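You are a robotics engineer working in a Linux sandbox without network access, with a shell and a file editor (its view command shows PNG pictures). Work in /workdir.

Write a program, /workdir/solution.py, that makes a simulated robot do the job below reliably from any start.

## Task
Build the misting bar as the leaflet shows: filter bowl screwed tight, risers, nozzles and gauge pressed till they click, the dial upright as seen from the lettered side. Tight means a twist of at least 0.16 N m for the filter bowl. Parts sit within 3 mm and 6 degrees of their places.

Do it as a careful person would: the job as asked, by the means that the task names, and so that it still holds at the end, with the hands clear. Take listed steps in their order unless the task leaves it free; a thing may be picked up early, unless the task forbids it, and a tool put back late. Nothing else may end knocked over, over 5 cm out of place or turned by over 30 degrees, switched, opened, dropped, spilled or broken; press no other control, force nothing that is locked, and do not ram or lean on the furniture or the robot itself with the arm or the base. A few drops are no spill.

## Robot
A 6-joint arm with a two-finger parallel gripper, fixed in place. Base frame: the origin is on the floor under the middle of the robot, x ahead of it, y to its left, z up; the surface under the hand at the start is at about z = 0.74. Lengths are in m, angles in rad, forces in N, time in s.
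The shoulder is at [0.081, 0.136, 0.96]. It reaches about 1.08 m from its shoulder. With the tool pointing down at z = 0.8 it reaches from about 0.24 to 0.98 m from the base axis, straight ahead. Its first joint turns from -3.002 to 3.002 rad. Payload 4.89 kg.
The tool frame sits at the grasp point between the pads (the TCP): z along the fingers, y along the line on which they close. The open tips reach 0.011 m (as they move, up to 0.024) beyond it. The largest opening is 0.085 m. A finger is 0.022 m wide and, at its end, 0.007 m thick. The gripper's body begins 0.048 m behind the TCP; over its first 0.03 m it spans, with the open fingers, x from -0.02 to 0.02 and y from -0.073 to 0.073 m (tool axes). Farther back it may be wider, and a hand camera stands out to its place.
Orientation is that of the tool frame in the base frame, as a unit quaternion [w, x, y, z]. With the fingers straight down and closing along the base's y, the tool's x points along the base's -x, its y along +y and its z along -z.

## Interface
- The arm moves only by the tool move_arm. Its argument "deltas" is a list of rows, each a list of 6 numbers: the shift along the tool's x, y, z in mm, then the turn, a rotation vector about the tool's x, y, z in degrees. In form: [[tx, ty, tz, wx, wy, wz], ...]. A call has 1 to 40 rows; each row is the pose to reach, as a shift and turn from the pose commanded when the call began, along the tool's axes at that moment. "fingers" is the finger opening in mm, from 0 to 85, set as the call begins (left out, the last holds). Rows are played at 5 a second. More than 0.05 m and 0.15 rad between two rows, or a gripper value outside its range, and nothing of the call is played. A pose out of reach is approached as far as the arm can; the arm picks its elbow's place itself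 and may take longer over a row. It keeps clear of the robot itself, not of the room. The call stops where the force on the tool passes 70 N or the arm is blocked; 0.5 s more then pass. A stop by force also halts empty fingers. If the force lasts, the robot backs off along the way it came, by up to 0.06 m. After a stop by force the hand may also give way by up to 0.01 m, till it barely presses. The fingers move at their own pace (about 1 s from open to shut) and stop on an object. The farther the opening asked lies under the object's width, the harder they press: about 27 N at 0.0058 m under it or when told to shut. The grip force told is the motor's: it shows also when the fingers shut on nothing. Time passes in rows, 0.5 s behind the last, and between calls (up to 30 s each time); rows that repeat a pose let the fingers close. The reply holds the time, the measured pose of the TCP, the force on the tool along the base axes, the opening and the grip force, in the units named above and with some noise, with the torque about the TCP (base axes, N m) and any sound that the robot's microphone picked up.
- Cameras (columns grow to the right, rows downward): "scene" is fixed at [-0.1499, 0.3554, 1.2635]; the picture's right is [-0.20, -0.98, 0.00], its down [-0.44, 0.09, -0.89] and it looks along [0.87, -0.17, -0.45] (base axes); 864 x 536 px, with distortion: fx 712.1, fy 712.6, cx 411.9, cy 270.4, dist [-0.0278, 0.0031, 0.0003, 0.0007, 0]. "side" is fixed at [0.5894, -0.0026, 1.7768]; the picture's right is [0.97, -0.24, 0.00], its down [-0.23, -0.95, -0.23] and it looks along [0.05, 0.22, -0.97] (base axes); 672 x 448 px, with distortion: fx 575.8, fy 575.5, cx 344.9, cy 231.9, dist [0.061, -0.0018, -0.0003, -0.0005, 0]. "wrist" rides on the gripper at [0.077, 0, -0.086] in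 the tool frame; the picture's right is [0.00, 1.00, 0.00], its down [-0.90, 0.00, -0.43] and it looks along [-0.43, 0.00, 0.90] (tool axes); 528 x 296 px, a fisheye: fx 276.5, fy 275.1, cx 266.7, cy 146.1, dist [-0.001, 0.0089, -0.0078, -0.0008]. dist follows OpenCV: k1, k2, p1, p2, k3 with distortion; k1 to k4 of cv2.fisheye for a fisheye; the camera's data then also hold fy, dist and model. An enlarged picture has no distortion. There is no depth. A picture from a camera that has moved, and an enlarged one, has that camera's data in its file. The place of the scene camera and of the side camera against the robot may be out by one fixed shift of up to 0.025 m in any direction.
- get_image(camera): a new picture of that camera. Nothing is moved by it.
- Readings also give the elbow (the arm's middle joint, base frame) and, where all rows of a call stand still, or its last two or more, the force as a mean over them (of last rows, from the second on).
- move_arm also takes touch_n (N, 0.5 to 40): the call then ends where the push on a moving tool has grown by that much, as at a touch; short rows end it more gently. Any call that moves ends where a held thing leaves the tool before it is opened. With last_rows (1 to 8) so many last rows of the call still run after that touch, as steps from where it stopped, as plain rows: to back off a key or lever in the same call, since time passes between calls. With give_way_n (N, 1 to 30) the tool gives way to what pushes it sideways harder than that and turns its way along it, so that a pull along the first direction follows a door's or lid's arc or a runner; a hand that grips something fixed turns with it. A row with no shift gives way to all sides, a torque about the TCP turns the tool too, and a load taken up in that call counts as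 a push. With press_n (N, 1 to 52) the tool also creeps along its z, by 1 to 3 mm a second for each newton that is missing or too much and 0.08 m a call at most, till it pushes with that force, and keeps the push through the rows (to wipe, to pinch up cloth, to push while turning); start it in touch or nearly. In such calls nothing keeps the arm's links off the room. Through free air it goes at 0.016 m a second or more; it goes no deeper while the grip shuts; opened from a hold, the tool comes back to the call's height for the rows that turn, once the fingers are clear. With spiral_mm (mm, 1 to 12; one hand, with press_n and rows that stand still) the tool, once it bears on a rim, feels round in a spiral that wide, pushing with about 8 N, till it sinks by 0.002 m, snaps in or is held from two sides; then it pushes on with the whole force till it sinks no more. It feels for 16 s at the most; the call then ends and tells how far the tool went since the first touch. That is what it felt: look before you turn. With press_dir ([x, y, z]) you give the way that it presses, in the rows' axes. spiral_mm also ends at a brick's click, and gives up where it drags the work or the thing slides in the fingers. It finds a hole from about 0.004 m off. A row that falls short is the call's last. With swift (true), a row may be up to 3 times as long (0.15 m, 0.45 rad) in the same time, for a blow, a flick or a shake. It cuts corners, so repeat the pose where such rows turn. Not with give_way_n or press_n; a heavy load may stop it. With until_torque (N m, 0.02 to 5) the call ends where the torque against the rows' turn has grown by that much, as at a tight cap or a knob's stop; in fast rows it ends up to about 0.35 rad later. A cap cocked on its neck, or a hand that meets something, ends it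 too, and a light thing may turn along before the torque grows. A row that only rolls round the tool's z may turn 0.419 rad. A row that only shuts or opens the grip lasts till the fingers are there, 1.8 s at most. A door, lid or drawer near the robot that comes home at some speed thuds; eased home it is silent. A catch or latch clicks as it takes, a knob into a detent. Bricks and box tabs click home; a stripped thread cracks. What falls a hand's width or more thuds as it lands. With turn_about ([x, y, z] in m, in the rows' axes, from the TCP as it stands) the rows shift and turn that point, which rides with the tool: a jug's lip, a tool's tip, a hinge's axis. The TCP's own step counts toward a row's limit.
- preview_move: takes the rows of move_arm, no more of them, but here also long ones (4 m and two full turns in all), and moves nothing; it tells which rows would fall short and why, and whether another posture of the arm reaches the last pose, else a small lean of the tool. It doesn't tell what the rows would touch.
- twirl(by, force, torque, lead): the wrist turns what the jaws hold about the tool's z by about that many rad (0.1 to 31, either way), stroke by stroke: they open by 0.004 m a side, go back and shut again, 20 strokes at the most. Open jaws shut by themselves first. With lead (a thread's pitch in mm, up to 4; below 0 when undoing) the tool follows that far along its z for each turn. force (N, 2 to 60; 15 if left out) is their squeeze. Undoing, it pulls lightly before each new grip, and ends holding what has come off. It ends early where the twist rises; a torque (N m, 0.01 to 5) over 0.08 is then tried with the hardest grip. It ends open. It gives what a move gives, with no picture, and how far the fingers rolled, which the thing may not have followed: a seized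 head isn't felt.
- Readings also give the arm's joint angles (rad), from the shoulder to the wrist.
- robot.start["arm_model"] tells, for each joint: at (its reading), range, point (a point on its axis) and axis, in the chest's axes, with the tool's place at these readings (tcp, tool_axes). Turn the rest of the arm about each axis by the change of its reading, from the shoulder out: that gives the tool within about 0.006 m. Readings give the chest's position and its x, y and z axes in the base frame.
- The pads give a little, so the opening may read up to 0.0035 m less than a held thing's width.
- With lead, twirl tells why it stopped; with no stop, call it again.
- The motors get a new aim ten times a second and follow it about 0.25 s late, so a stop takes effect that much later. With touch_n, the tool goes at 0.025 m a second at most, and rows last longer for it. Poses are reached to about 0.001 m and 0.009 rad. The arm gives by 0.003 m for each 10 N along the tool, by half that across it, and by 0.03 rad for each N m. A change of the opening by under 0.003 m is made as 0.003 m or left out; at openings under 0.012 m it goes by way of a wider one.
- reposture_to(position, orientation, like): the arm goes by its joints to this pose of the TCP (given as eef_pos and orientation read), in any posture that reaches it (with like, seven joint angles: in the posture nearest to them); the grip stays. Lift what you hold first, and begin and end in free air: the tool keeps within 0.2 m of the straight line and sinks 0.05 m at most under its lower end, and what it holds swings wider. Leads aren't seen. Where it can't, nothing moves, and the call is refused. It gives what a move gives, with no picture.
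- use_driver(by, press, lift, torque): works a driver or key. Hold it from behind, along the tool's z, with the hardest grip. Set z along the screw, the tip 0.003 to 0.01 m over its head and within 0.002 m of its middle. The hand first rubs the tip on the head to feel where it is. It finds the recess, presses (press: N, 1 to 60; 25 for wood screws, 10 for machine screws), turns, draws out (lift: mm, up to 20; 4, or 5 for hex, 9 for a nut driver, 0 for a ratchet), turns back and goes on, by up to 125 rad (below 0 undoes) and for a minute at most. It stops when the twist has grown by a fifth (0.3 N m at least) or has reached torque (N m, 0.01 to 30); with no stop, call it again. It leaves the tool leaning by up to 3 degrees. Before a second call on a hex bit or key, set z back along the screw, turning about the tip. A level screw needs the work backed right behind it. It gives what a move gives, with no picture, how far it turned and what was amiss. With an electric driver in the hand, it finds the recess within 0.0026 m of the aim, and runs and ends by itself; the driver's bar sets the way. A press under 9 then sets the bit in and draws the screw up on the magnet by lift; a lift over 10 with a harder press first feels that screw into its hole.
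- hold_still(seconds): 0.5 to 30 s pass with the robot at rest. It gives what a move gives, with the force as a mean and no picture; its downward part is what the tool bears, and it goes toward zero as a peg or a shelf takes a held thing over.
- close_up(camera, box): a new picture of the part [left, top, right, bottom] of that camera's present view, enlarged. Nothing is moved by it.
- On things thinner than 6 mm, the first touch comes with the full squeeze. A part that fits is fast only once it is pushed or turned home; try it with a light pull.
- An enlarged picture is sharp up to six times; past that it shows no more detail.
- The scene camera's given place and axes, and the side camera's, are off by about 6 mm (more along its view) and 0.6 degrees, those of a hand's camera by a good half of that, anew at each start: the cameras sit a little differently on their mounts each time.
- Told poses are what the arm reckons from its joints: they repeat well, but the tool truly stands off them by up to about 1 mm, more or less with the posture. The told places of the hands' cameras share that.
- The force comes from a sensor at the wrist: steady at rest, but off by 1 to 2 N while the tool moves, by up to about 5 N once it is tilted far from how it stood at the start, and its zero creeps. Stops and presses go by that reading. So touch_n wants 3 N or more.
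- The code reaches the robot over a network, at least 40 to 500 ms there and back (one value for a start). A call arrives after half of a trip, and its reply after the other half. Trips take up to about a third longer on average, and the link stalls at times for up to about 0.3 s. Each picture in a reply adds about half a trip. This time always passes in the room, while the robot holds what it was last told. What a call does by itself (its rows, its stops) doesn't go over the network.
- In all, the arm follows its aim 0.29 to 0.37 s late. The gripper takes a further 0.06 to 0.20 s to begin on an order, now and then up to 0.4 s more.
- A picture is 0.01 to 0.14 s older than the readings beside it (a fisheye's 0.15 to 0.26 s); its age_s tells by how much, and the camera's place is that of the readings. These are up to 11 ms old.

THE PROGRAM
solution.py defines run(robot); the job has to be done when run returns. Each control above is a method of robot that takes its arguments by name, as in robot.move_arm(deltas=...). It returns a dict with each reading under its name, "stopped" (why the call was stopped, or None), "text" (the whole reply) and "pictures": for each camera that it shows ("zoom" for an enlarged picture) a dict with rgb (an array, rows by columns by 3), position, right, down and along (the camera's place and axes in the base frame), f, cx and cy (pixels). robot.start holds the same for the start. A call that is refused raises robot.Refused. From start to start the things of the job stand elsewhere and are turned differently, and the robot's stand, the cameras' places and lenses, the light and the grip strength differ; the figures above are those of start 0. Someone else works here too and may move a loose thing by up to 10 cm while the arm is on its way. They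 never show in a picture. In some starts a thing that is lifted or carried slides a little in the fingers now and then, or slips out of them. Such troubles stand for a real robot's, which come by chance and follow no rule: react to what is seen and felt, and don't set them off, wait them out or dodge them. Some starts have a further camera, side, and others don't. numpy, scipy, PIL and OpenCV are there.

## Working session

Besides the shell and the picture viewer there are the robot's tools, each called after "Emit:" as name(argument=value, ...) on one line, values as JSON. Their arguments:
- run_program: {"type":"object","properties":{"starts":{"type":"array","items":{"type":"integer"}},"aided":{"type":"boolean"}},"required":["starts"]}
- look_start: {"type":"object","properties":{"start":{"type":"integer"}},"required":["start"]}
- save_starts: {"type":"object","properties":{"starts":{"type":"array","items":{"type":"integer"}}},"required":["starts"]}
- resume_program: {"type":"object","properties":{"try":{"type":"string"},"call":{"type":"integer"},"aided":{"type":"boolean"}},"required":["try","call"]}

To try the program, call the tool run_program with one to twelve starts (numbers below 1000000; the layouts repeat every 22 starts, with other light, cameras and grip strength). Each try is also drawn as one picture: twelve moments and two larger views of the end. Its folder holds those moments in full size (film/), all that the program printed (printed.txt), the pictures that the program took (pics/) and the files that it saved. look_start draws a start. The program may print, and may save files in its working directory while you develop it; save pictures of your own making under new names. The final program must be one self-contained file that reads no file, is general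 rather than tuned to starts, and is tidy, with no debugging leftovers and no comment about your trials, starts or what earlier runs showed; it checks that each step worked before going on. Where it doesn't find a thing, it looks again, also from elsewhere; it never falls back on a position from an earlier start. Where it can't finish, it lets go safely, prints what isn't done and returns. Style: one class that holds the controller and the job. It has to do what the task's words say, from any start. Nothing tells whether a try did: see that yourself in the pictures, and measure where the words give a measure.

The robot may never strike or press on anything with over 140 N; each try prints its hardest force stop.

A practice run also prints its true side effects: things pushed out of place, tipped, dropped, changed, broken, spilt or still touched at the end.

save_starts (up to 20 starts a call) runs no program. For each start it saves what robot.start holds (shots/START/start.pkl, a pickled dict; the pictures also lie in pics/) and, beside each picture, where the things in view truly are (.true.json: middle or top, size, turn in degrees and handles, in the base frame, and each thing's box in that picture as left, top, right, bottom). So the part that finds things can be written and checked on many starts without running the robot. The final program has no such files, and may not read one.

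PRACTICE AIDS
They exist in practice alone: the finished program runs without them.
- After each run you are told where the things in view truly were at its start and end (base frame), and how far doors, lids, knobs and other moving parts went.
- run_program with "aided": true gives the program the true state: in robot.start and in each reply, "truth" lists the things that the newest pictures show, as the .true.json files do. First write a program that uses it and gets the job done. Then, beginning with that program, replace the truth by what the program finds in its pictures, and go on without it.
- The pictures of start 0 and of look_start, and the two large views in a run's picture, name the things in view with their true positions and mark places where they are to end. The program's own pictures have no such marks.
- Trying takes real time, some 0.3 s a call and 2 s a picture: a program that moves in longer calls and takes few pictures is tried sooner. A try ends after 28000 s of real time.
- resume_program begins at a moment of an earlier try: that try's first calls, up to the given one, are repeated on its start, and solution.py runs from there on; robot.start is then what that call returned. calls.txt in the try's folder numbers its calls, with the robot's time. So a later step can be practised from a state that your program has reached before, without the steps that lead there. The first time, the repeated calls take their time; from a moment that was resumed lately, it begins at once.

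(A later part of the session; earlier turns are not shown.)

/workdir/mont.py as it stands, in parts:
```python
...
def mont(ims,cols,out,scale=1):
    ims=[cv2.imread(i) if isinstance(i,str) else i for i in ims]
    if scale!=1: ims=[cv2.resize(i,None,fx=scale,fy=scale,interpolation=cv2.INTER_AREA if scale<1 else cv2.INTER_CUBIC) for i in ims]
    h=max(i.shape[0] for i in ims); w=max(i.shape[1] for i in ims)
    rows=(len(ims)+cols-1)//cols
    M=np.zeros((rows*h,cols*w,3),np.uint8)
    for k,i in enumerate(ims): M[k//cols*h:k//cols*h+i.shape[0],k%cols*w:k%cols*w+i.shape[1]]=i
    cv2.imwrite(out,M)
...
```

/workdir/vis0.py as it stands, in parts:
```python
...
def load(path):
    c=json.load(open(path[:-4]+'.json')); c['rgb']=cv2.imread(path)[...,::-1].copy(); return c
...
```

View /workdir/pics/m.png

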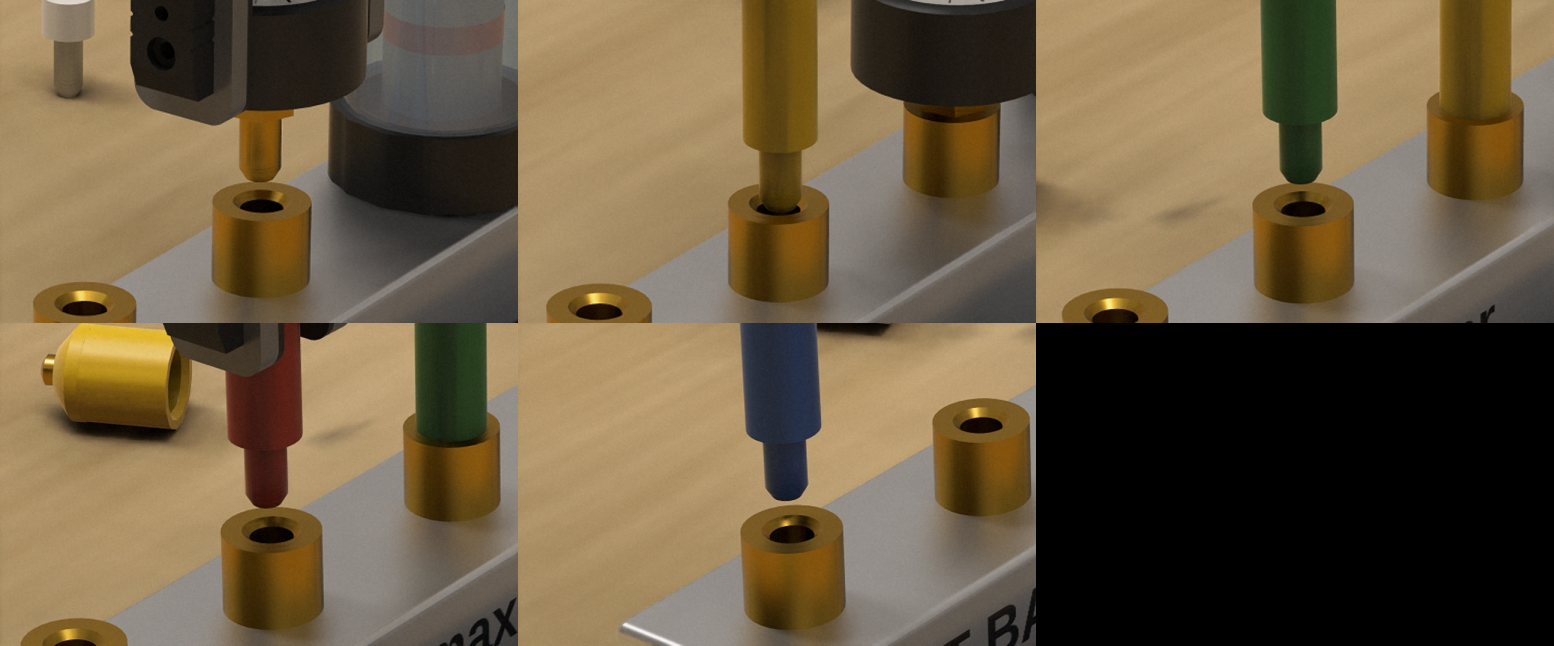

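```bash
cd /workdir; ls; cat base.py; cat kin.py; cat vis0.py; cat common.py; cat show.sh; cat mont.py
```

```text
__pycache__
base.py
common.py
kin.py
mont.py
pics
runs
shots
show.sh
solution.py
start0
vis0.py
import time, pickle, os
import numpy as np
from scipy.spatial.transform import Rotation as Rot

def quat2R(q): return Rot.from_quat([q[1],q[2],q[3],q[0]]).as_matrix()
def rv(v): return Rot.from_rotvec(np.asarray(v,float)).as_matrix()
def toolR(yaw,tilt=0.0,az=0.0):
    """tool down, camera side (tool +x) pointing to yaw+pi; then tool z leaned by tilt toward azimuth az"""
    R=rv([0,0,yaw])@np.diag([-1.,1,-1])
    return rv(np.array([np.sin(az),-np.cos(az),0])*tilt)@R
START=3
class B:
    def __init__(s,robot):
        s.r=robot; s.last=robot.start; s.p=np.array(robot.start['eef_pos']); s.R=quat2R(robot.start['orientation']); s.log=[]
    def rec(s,r,tag='',show=False):
        s.last=r
        skip={'stopped','text','clock','eef_pos','orientation','force','torque','gripper_width','gripper_force','joint angles','elbow',"joints allow a turn about the tool's z of",'chest position','chest axes','truth','pictures'}
        extra={k:v for k,v in r.items() if k not in skip}
        loose=[l for l in r['text'].split('\n') if l.split(':')[0] not in r]
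        if 'eef_pos' in r:
            s.p=np.array(r['eef_pos']); s.R=quat2R(r['orientation'])
        if show or r['stopped'] or loose or set(extra)-{'mean force'}:
            print(tag,'t',r.get('clock'),'p',r.get('eef_pos'),'F',r.get('force'),'T',r.get('torque'),'w',r.get('gripper_width'),r.get('gripper_force'),'stop',(r['stopped'] or '')[:90],{k:(v[:150] if isinstance(v,str) else v) for k,v in extra.items() if 'stopped' not in k},loose)
        return r
    def go(s,p,R=None,step=0.04,astep=0.13,hold=0,tag='go',show=False,**kw):
        p=np.array(p,float); R=s.R if R is None else R
        d=s.R.T@(p-s.p); w=Rot.from_matrix(s.R.T@R).as_rotvec()
        n=max(1,int(np.ceil(np.linalg.norm(d)/step)),int(np.ceil(np.linalg.norm(w)/astep)))
        if n+hold>40:
            s.go(s.p+(p-s.p)/2,s.R@rv(w/2),step,astep,tag=tag,**kw); return s.go(p,R,step,astep,hold,tag,show,**kw)
        rows=[list(np.r_[d*1000,np.degrees(w)]*min(k,n)/n) for k in range(1,n+1+hold)]
        r=s.r.move_arm(deltas=[[float(x) for x in q] for q in rows],**kw)
        return s.rec(r,tag,show)
    def grip(s,w,**kw): return s.go(s.p,fingers=w,hold=1,tag='grip',**kw)
    def truth(s,name,r=None):
        return [t for t in (r or s.last).get('truth',[]) if name in t['name']]
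    def zoom(s,cam,P,half):
        c=s.r.start['pictures'].get(cam) or pickle.load(open(f'/workdir/shots/{START}/start.pkl','rb'))['pictures'][cam]
        if cam=='wrist':
            pos=s.p+s.R@np.array([0.077,0,-0.086]); M=s.R@np.array([[0,1,0],[-0.9026,0,-0.4304],[-0.4304,0,0.9026]]).T
        else: pos=c['position']; M=np.array([c['right'],c['down'],c['along']]).T
        q=M.T@(np.array(P)-pos); d=np.linalg.norm(q)
        if cam=='wrist':
            r=np.hypot(q[0],q[1]); th=np.arctan2(r,q[2]); u=q[:2]/max(r,1e-9)*th
        else: u=q[:2]/q[2]
        u=u*c['f']+[c['cx'],c['cy']]; h=half/d*c['f']
        H,W=c['rgb'].shape[:2]
        box=[max(0,u[0]-h),max(0,u[1]-h),min(W,u[0]+h),min(H,u[1]+h)]
        return s.r.close_up(camera=cam,box=[int(round(x)) for x in box])
    def view(s,P,dist,yaw,tilt=0,az=0,safe=0.98):
        R=toolR(yaw,tilt,az)
        p=np.array(P)-R@(np.array([0.077,0,-0.086])+dist*np.array([-0.4304,0,0.9026]))
        s.go([s.p[0],s.p[1],safe]); s.go([p[0],p[1],safe],R); s.go(p,R,hold=4)
    def now(s,name,k=0):
        r=s.r.hold_still(seconds=0.5); L=s.truth(name,r)
        if not L: L=s.truth(name,s.r.get_image(camera='side'))
        t=L[k]; print('   truth',t['name'],t['centre'],t['yaw'],t['tilt'],t['foot_top_z']); return t
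    def over(s,p,R,safe=0.96,**kw):
        from kin import fk,ik
        s.go([s.p[0],s.p[1],safe],tag='up')
        q0=ik(s.p,s.R); q1=ik(np.array([p[0],p[1],safe]),R); print('q',np.round(q1,2))
        n=int(np.abs(q1-q0).sum()/0.14+np.abs(q1-q0)[:3].sum()/0.08)+1
        path=[fk(q0+(q1-q0)*k/n)[:2] for k in range(1,n+1)]
        for i in range(0,n,40):
            rows=[[float(x) for x in np.r_[s.R.T@(P-s.p)*1000,np.degrees(Rot.from_matrix(s.R.T@Q).as_rotvec())]] for P,Q in path[i:i+40]]
            s.rec(s.r.move_arm(deltas=rows,**kw),'over')
        s.go([p[0],p[1],safe],R)
    def rel(s,d,**kw): return s.go(s.p+np.array(d),**kw)
import numpy as np
BASE=np.array([0.06,0,0.96]); A2,A3,D4,D5,D6=0.425,0.392,0.134,0.100,0.2421
Z=np.array([0,0,1.])
def fk(q):
    r=np.array([np.cos(q[0]),np.sin(q[0]),0]); l=np.array([-np.sin(q[0]),np.cos(q[0]),0])
    d=lambda a: np.sin(a)*r+np.cos(a)*Z
    el=BASE+A2*d(q[1]); w0=el+A3*d(q[1]+q[2]); w1=w0+D4*l
    a=q[1]+q[2]-q[3]; e=d(a+np.pi/2); n=d(a+np.pi)
    w2=w1+D5*e
    z=np.cos(q[4])*l+np.sin(q[4])*n
    y0=np.cross(z,-e)
    x=np.cos(q[5])*(-e)+np.sin(q[5])*y0
    return w2+D6*z,np.stack([x,np.cross(z,x),z],1),(el,w0,w1,w2)
def ik(p,R):
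    z=R[:,2]; w2=p-D6*z-BASE
    q1=np.arctan2(w2[1],w2[0])-np.arcsin(D4/np.hypot(w2[0],w2[1]))
    r=np.array([np.cos(q1),np.sin(q1),0]); l=np.array([-np.sin(q1),np.cos(q1),0])
    q5=np.arccos(z@l); a=np.arctan2(-z@r,-z[2]); e=np.cos(a)*r-np.sin(a)*Z
    w=w2-D5*e; x,h=w@r,w[2]
    q3=np.arccos((x*x+h*h-A2**2-A3**2)/(2*A2*A3)); q2=np.arctan2(x,h)-np.arctan2(A3*np.sin(q3),A2+A3*np.cos(q3))
    return np.array([q1,q2,q3,q2+q3-a,q5,np.arctan2(R[:,0]@np.cross(z,-e),-R[:,0]@e)])
import json, numpy as np, cv2
from scipy.spatial.transform import Rotation as Rot
from scipy.ndimage import map_coordinates
from scipy.optimize import least_squares
def rv(v): return Rot.from_rotvec(np.asarray(v,float)).as_matrix()
def load(path):
    c=json.load(open(path[:-4]+'.json')); c['rgb']=cv2.imread(path)[...,::-1].copy(); return c
def cam(c,cal=np.zeros(6)):
    M=np.array([c['right'],c['down'],c['along']]); u,_,vt=np.linalg.svd(M); M=u@vt
    return np.array(c['position'])+M.T@cal[:3], rv(cal[3:])@M
def proj(c,P,cal=np.zeros(6)):
    C,M=cam(c,cal); q=(P-C)@M.T
    return q[...,:2]/q[...,2:]*c['f']+[c['cx'],c['cy']]
def ray(c,uv,cal=np.zeros(6)):
    C,M=cam(c,cal); d=np.r_[(np.array(uv)-[c['cx'],c['cy']])/c['f'],1]@M
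    return C,d/np.linalg.norm(d)
def basis(a):
    e=np.cross(a,[0.3,0.9,0.1]); e/=np.linalg.norm(e); return e,np.cross(a,e)
def ring(P,a,h,r,n=60):
    e,f=basis(a); t=np.linspace(0,2*np.pi,n,endpoint=False)[:,None]
    return P+a*h+r*(np.cos(t)*e+np.sin(t)*f)
import pickle, json, numpy as np, cv2
def things(s):
    T={}
    for c in ['scene','side','wrist']:
        try: L=json.load(open(f'/workdir/shots/{s}/pics/000_{c}.true.json'))['things']
        except FileNotFoundError: continue
        for t in L: T[(t['name'],tuple(t['centre']))]=t
    return list(T.values())
def frame(T):
    rs=[t for t in T if 'riser' in t['name']]
    a=np.radians(np.round(rs[0]['yaw']/45)*45);R=np.array([[np.cos(a),-np.sin(a)],[np.sin(a),np.cos(a)]])
    c=np.mean([t['centre'][:2] for t in rs],0)
    return c-R@np.array([-0.2,-0.1305]),a,R
#!/bin/bash
# show.sh [n zooms] [cols] [scale]
d=$(ls -d /workdir/runs/* | tail -1); cd $d; cut -c1-400 printed.txt | tail -${4:-40}; tail -1 calls.txt
[ -n "$1" ] && cd pics && python3 /workdir/mont.py ${2:-3} ${3:-0.6} $(ls *_zoom.png | tail -$1)
import sys, cv2, numpy as np
def mont(ims,cols,out,scale=1):
    ims=[cv2.imread(i) if isinstance(i,str) else i for i in ims]
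    if scale!=1: ims=[cv2.resize(i,None,fx=scale,fy=scale,interpolation=cv2.INTER_AREA if scale<1 else cv2.INTER_CUBIC) for i in ims]
    h=max(i.shape[0] for i in ims); w=max(i.shape[1] for i in ims)
    rows=(len(ims)+cols-1)//cols
    M=np.zeros((rows*h,cols*w,3),np.uint8)
    for k,i in enumerate(ims): M[k//cols*h:k//cols*h+i.shape[0],k%cols*w:k%cols*w+i.shape[1]]=i
    cv2.imwrite(out,M)
if __name__=='__main__':
    mont(sys.argv[3:],int(sys.argv[1]),'/workdir/pics/m.png',float(sys.argv[2]))
```

View /workdir/start0/pics/000_scene.png

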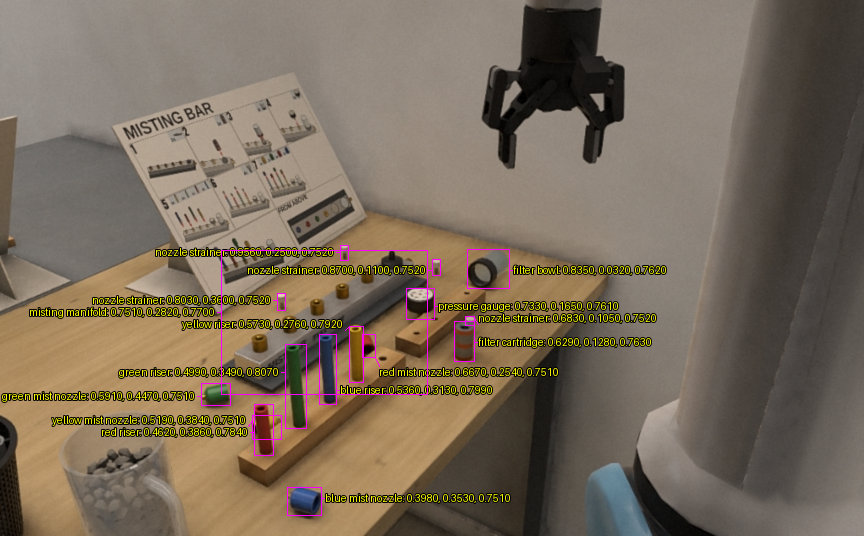

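```bash
cd /workdir; ls shots/0 shots/0/pics; cat shots/0/pics/000_side.true.json | head -60; python3 - <<'E'
import pickle,numpy as np,cv2
from mont import mont
ims=[]
for s in range(0,12):
    d=pickle.load(open(f'shots/{s}/start.pkl','rb'))
    ims.append(d['pictures']['scene']['rgb'][...,::-1].copy())
mont(ims,3,'pics/m.png',0.75)
print(d.keys()); print({k:(v if k!='rgb' else v.shape) for k,v in d['pictures']['wrist'].items()})
E
```

```text
shots/0:
pics
start.pkl

shots/0/pics:
000_scene.json
000_scene.png
000_scene.true.json
000_side.json
000_side.png
000_side.true.json
000_wrist.json
000_wrist.png
000_wrist.true.json
{"time_s": 0.0, "things": [{"name": "nozzle strainer", "centre": [0.87, 0.11, 0.752], "size": [0.012, 0.012, 0.024], "yaw": 108.0, "tilt": 0, "foot_top_z": [0.74, 0.764], "box": [473, 263, 481, 270]}, {"name": "nozzle strainer", "centre": [0.683, 0.105, 0.752], "size": [0.012, 0.012, 0.024], "yaw": 121.0, "tilt": 0, "foot_top_z": [0.74, 0.764], "box": [373, 290, 380, 297]}, {"name": "nozzle strainer", "centre": [0.956, 0.25, 0.752], "size": [0.012, 0.012, 0.024], "yaw": 73.0, "tilt": 0, "foot_top_z": [0.74, 0.764], "box": [496, 180, 504, 188]}, {"name": "nozzle strainer", "centre": [0.803, 0.36, 0.752], "size": [0.012, 0.012, 0.024], "yaw": -39.0, "tilt": 0, "foot_top_z": [0.74, 0.764], "box": [402, 143, 409, 153]}, {"name": "filter cartridge", "centre": [0.629, 0.128, 0.763], "size": [0.024, 0.024, 0.046], "yaw": 88.0, "tilt": 0, "foot_top_z": [0.74, 0.786], "box": [337, 280, 351, 296]}, {"name": "blue riser", "centre": [0.536, 0.313, 0.799], "size": [0.014, 0.014, 0.099], "yaw": -45.0, "tilt": 0, "foot_top_z": [0.75, 0.849], "box": [261, 185, 275, 206]}, {"name": "blue mist nozzle", "centre": [0.398, 0.353, 0.751], "size": [0.022, 0.022, 0.031], "yaw":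 58.0, "tilt": 90, "foot_top_z": [0.74, 0.762], "box": [186, 193, 201, 211]}, {"name": "red riser", "centre": [0.462, 0.386, 0.784], "size": [0.014, 0.014, 0.069], "yaw": -45.0, "tilt": 0, "foot_top_z": [0.75, 0.819], "box": [213, 161, 228, 178]}, {"name": "red mist nozzle", "centre": [0.667, 0.254, 0.751], "size": [0.022, 0.022, 0.031], "yaw": 3.0, "tilt": 90, "foot_top_z": [0.74, 0.762], "box": [338, 211, 356, 226]}, {"name": "green riser", "centre": [0.499, 0.349, 0.807], "size": [0.014, 0.014, 0.114], "yaw": -45.0, "tilt": 0, "foot_top_z": [0.75, 0.864], "box": [233, 166, 251, 192]}, {"name": "green mist nozzle", "centre": [0.591, 0.447, 0.751], "size": [0.022, 0.022, 0.031], "yaw": 101.0, "tilt": 90, "foot_top_z": [0.74, 0.762], "box": [279, 125, 294, 143]}, {"name": "yellow riser", "centre": [0.573, 0.276, 0.792], "size": [0.014, 0.014, 0.084], "yaw": -45.0, "tilt": 0, "foot_top_z": [0.75, 0.834], "box": [287, 203, 299, 220]}, {"name": "yellow mist nozzle", "centre": [0.519, 0.384, 0.751], "size": [0.022, 0.022, 0.031], "yaw": -65.0, "tilt": 90, "foot_top_z": [0.74, 0.762], "box": [246, 161, 262, 178]}, {"name": "pressure gauge", "centre": [0.733, 0.165, 0.761], "size": [0.04, 0.04, 0.042], "yaw": -177.0, "tilt": 0, "foot_top_z": [0.74, 0.782], "box": [384, 242, 408, 266]}, {"name": "filter bowl", "centre": [0.835, 0.032, 0.762], "size": [0.045, 0.045, 0.066], "yaw": -43.0, "tilt": 92, "foot_top_z": [0.738, 0.786], "box": [448, 293, 493, 332]}, {"name": "misting manifold", "centre": [0.751, 0.282, 0.77], "size": [0.365, 0.09, 0.06], "yaw": -45.0, "tilt": 0, "foot_top_z": [0.74, 0.8], "box": [293, 127, 478, 261]}]}dict_keys(['stopped', 'text', 'clock', 'eef_pos', 'orientation', 'force', 'torque', 'gripper_width', 'gripper_force', 'joint angles', 'elbow', 'chest position',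 'chest axes', 'pictures', 'arm_model'])
{'position': array([-0.2371,  0.5802,  1.0784]), 'right': array([ 3.0e-04,  1.0e+00, -1.2e-03]), 'down': array([9.026e-01, 2.000e-04, 4.304e-01]), 'along': array([ 0.4304, -0.0013, -0.9026]), 'f': 276.5, 'cx': 266.7, 'cy': 146.1, 'fy': 275.1, 'dist': array([-0.001 ,  0.0089, -0.0078, -0.0008]), 'model': 'fisheye', 'age_s': 0.205, 'rgb': (296, 528, 3)}
```

View /workdir/pics/m.png

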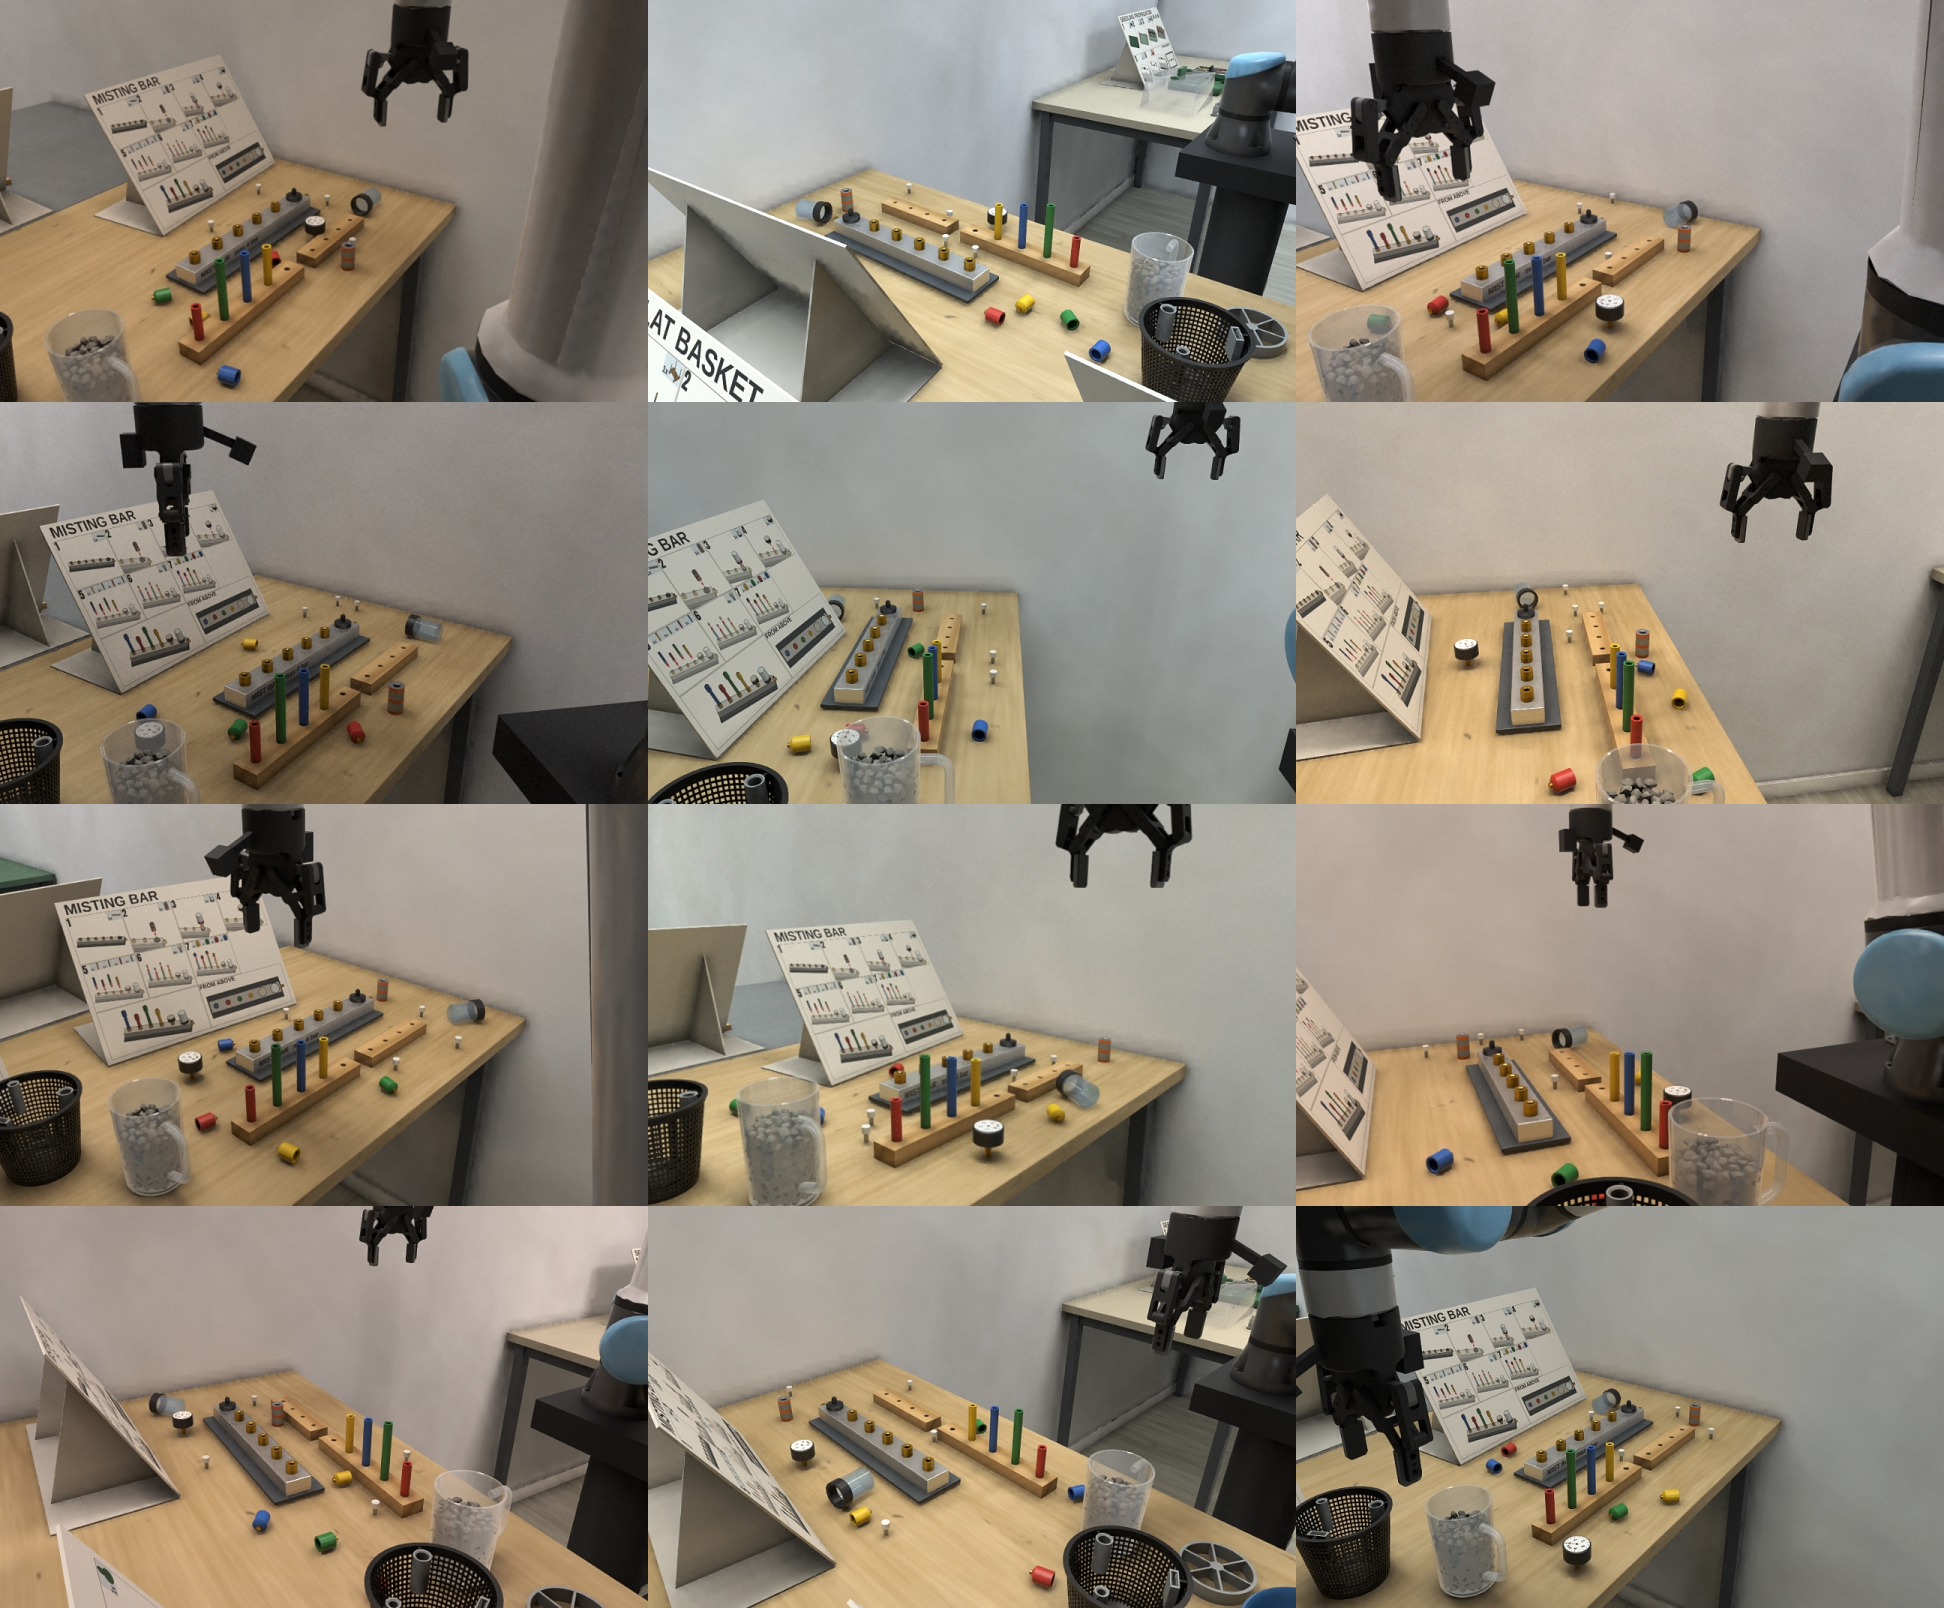

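```bash
cd /workdir/runs/005_start3/pics; ls | grep png | tr '\n' ' '; python3 /workdir/mont.py 5 0.72 $(ls *_zoom.png | sed -n '9,28p')
```

```text
000_scene.png 000_side.png 000_wrist.png 001_zoom.png 002_zoom.png 003_zoom.png 004_zoom.png 005_zoom.png 006_zoom.png 007_zoom.png 008_zoom.png 013_zoom.png 018_zoom.png 023_zoom.png 028_zoom.png 033_zoom.png 038_zoom.png 043_zoom.png 048_zoom.png 053_zoom.png 058_zoom.png 063_zoom.png 068_zoom.png 073_zoom.png 078_zoom.png 
```

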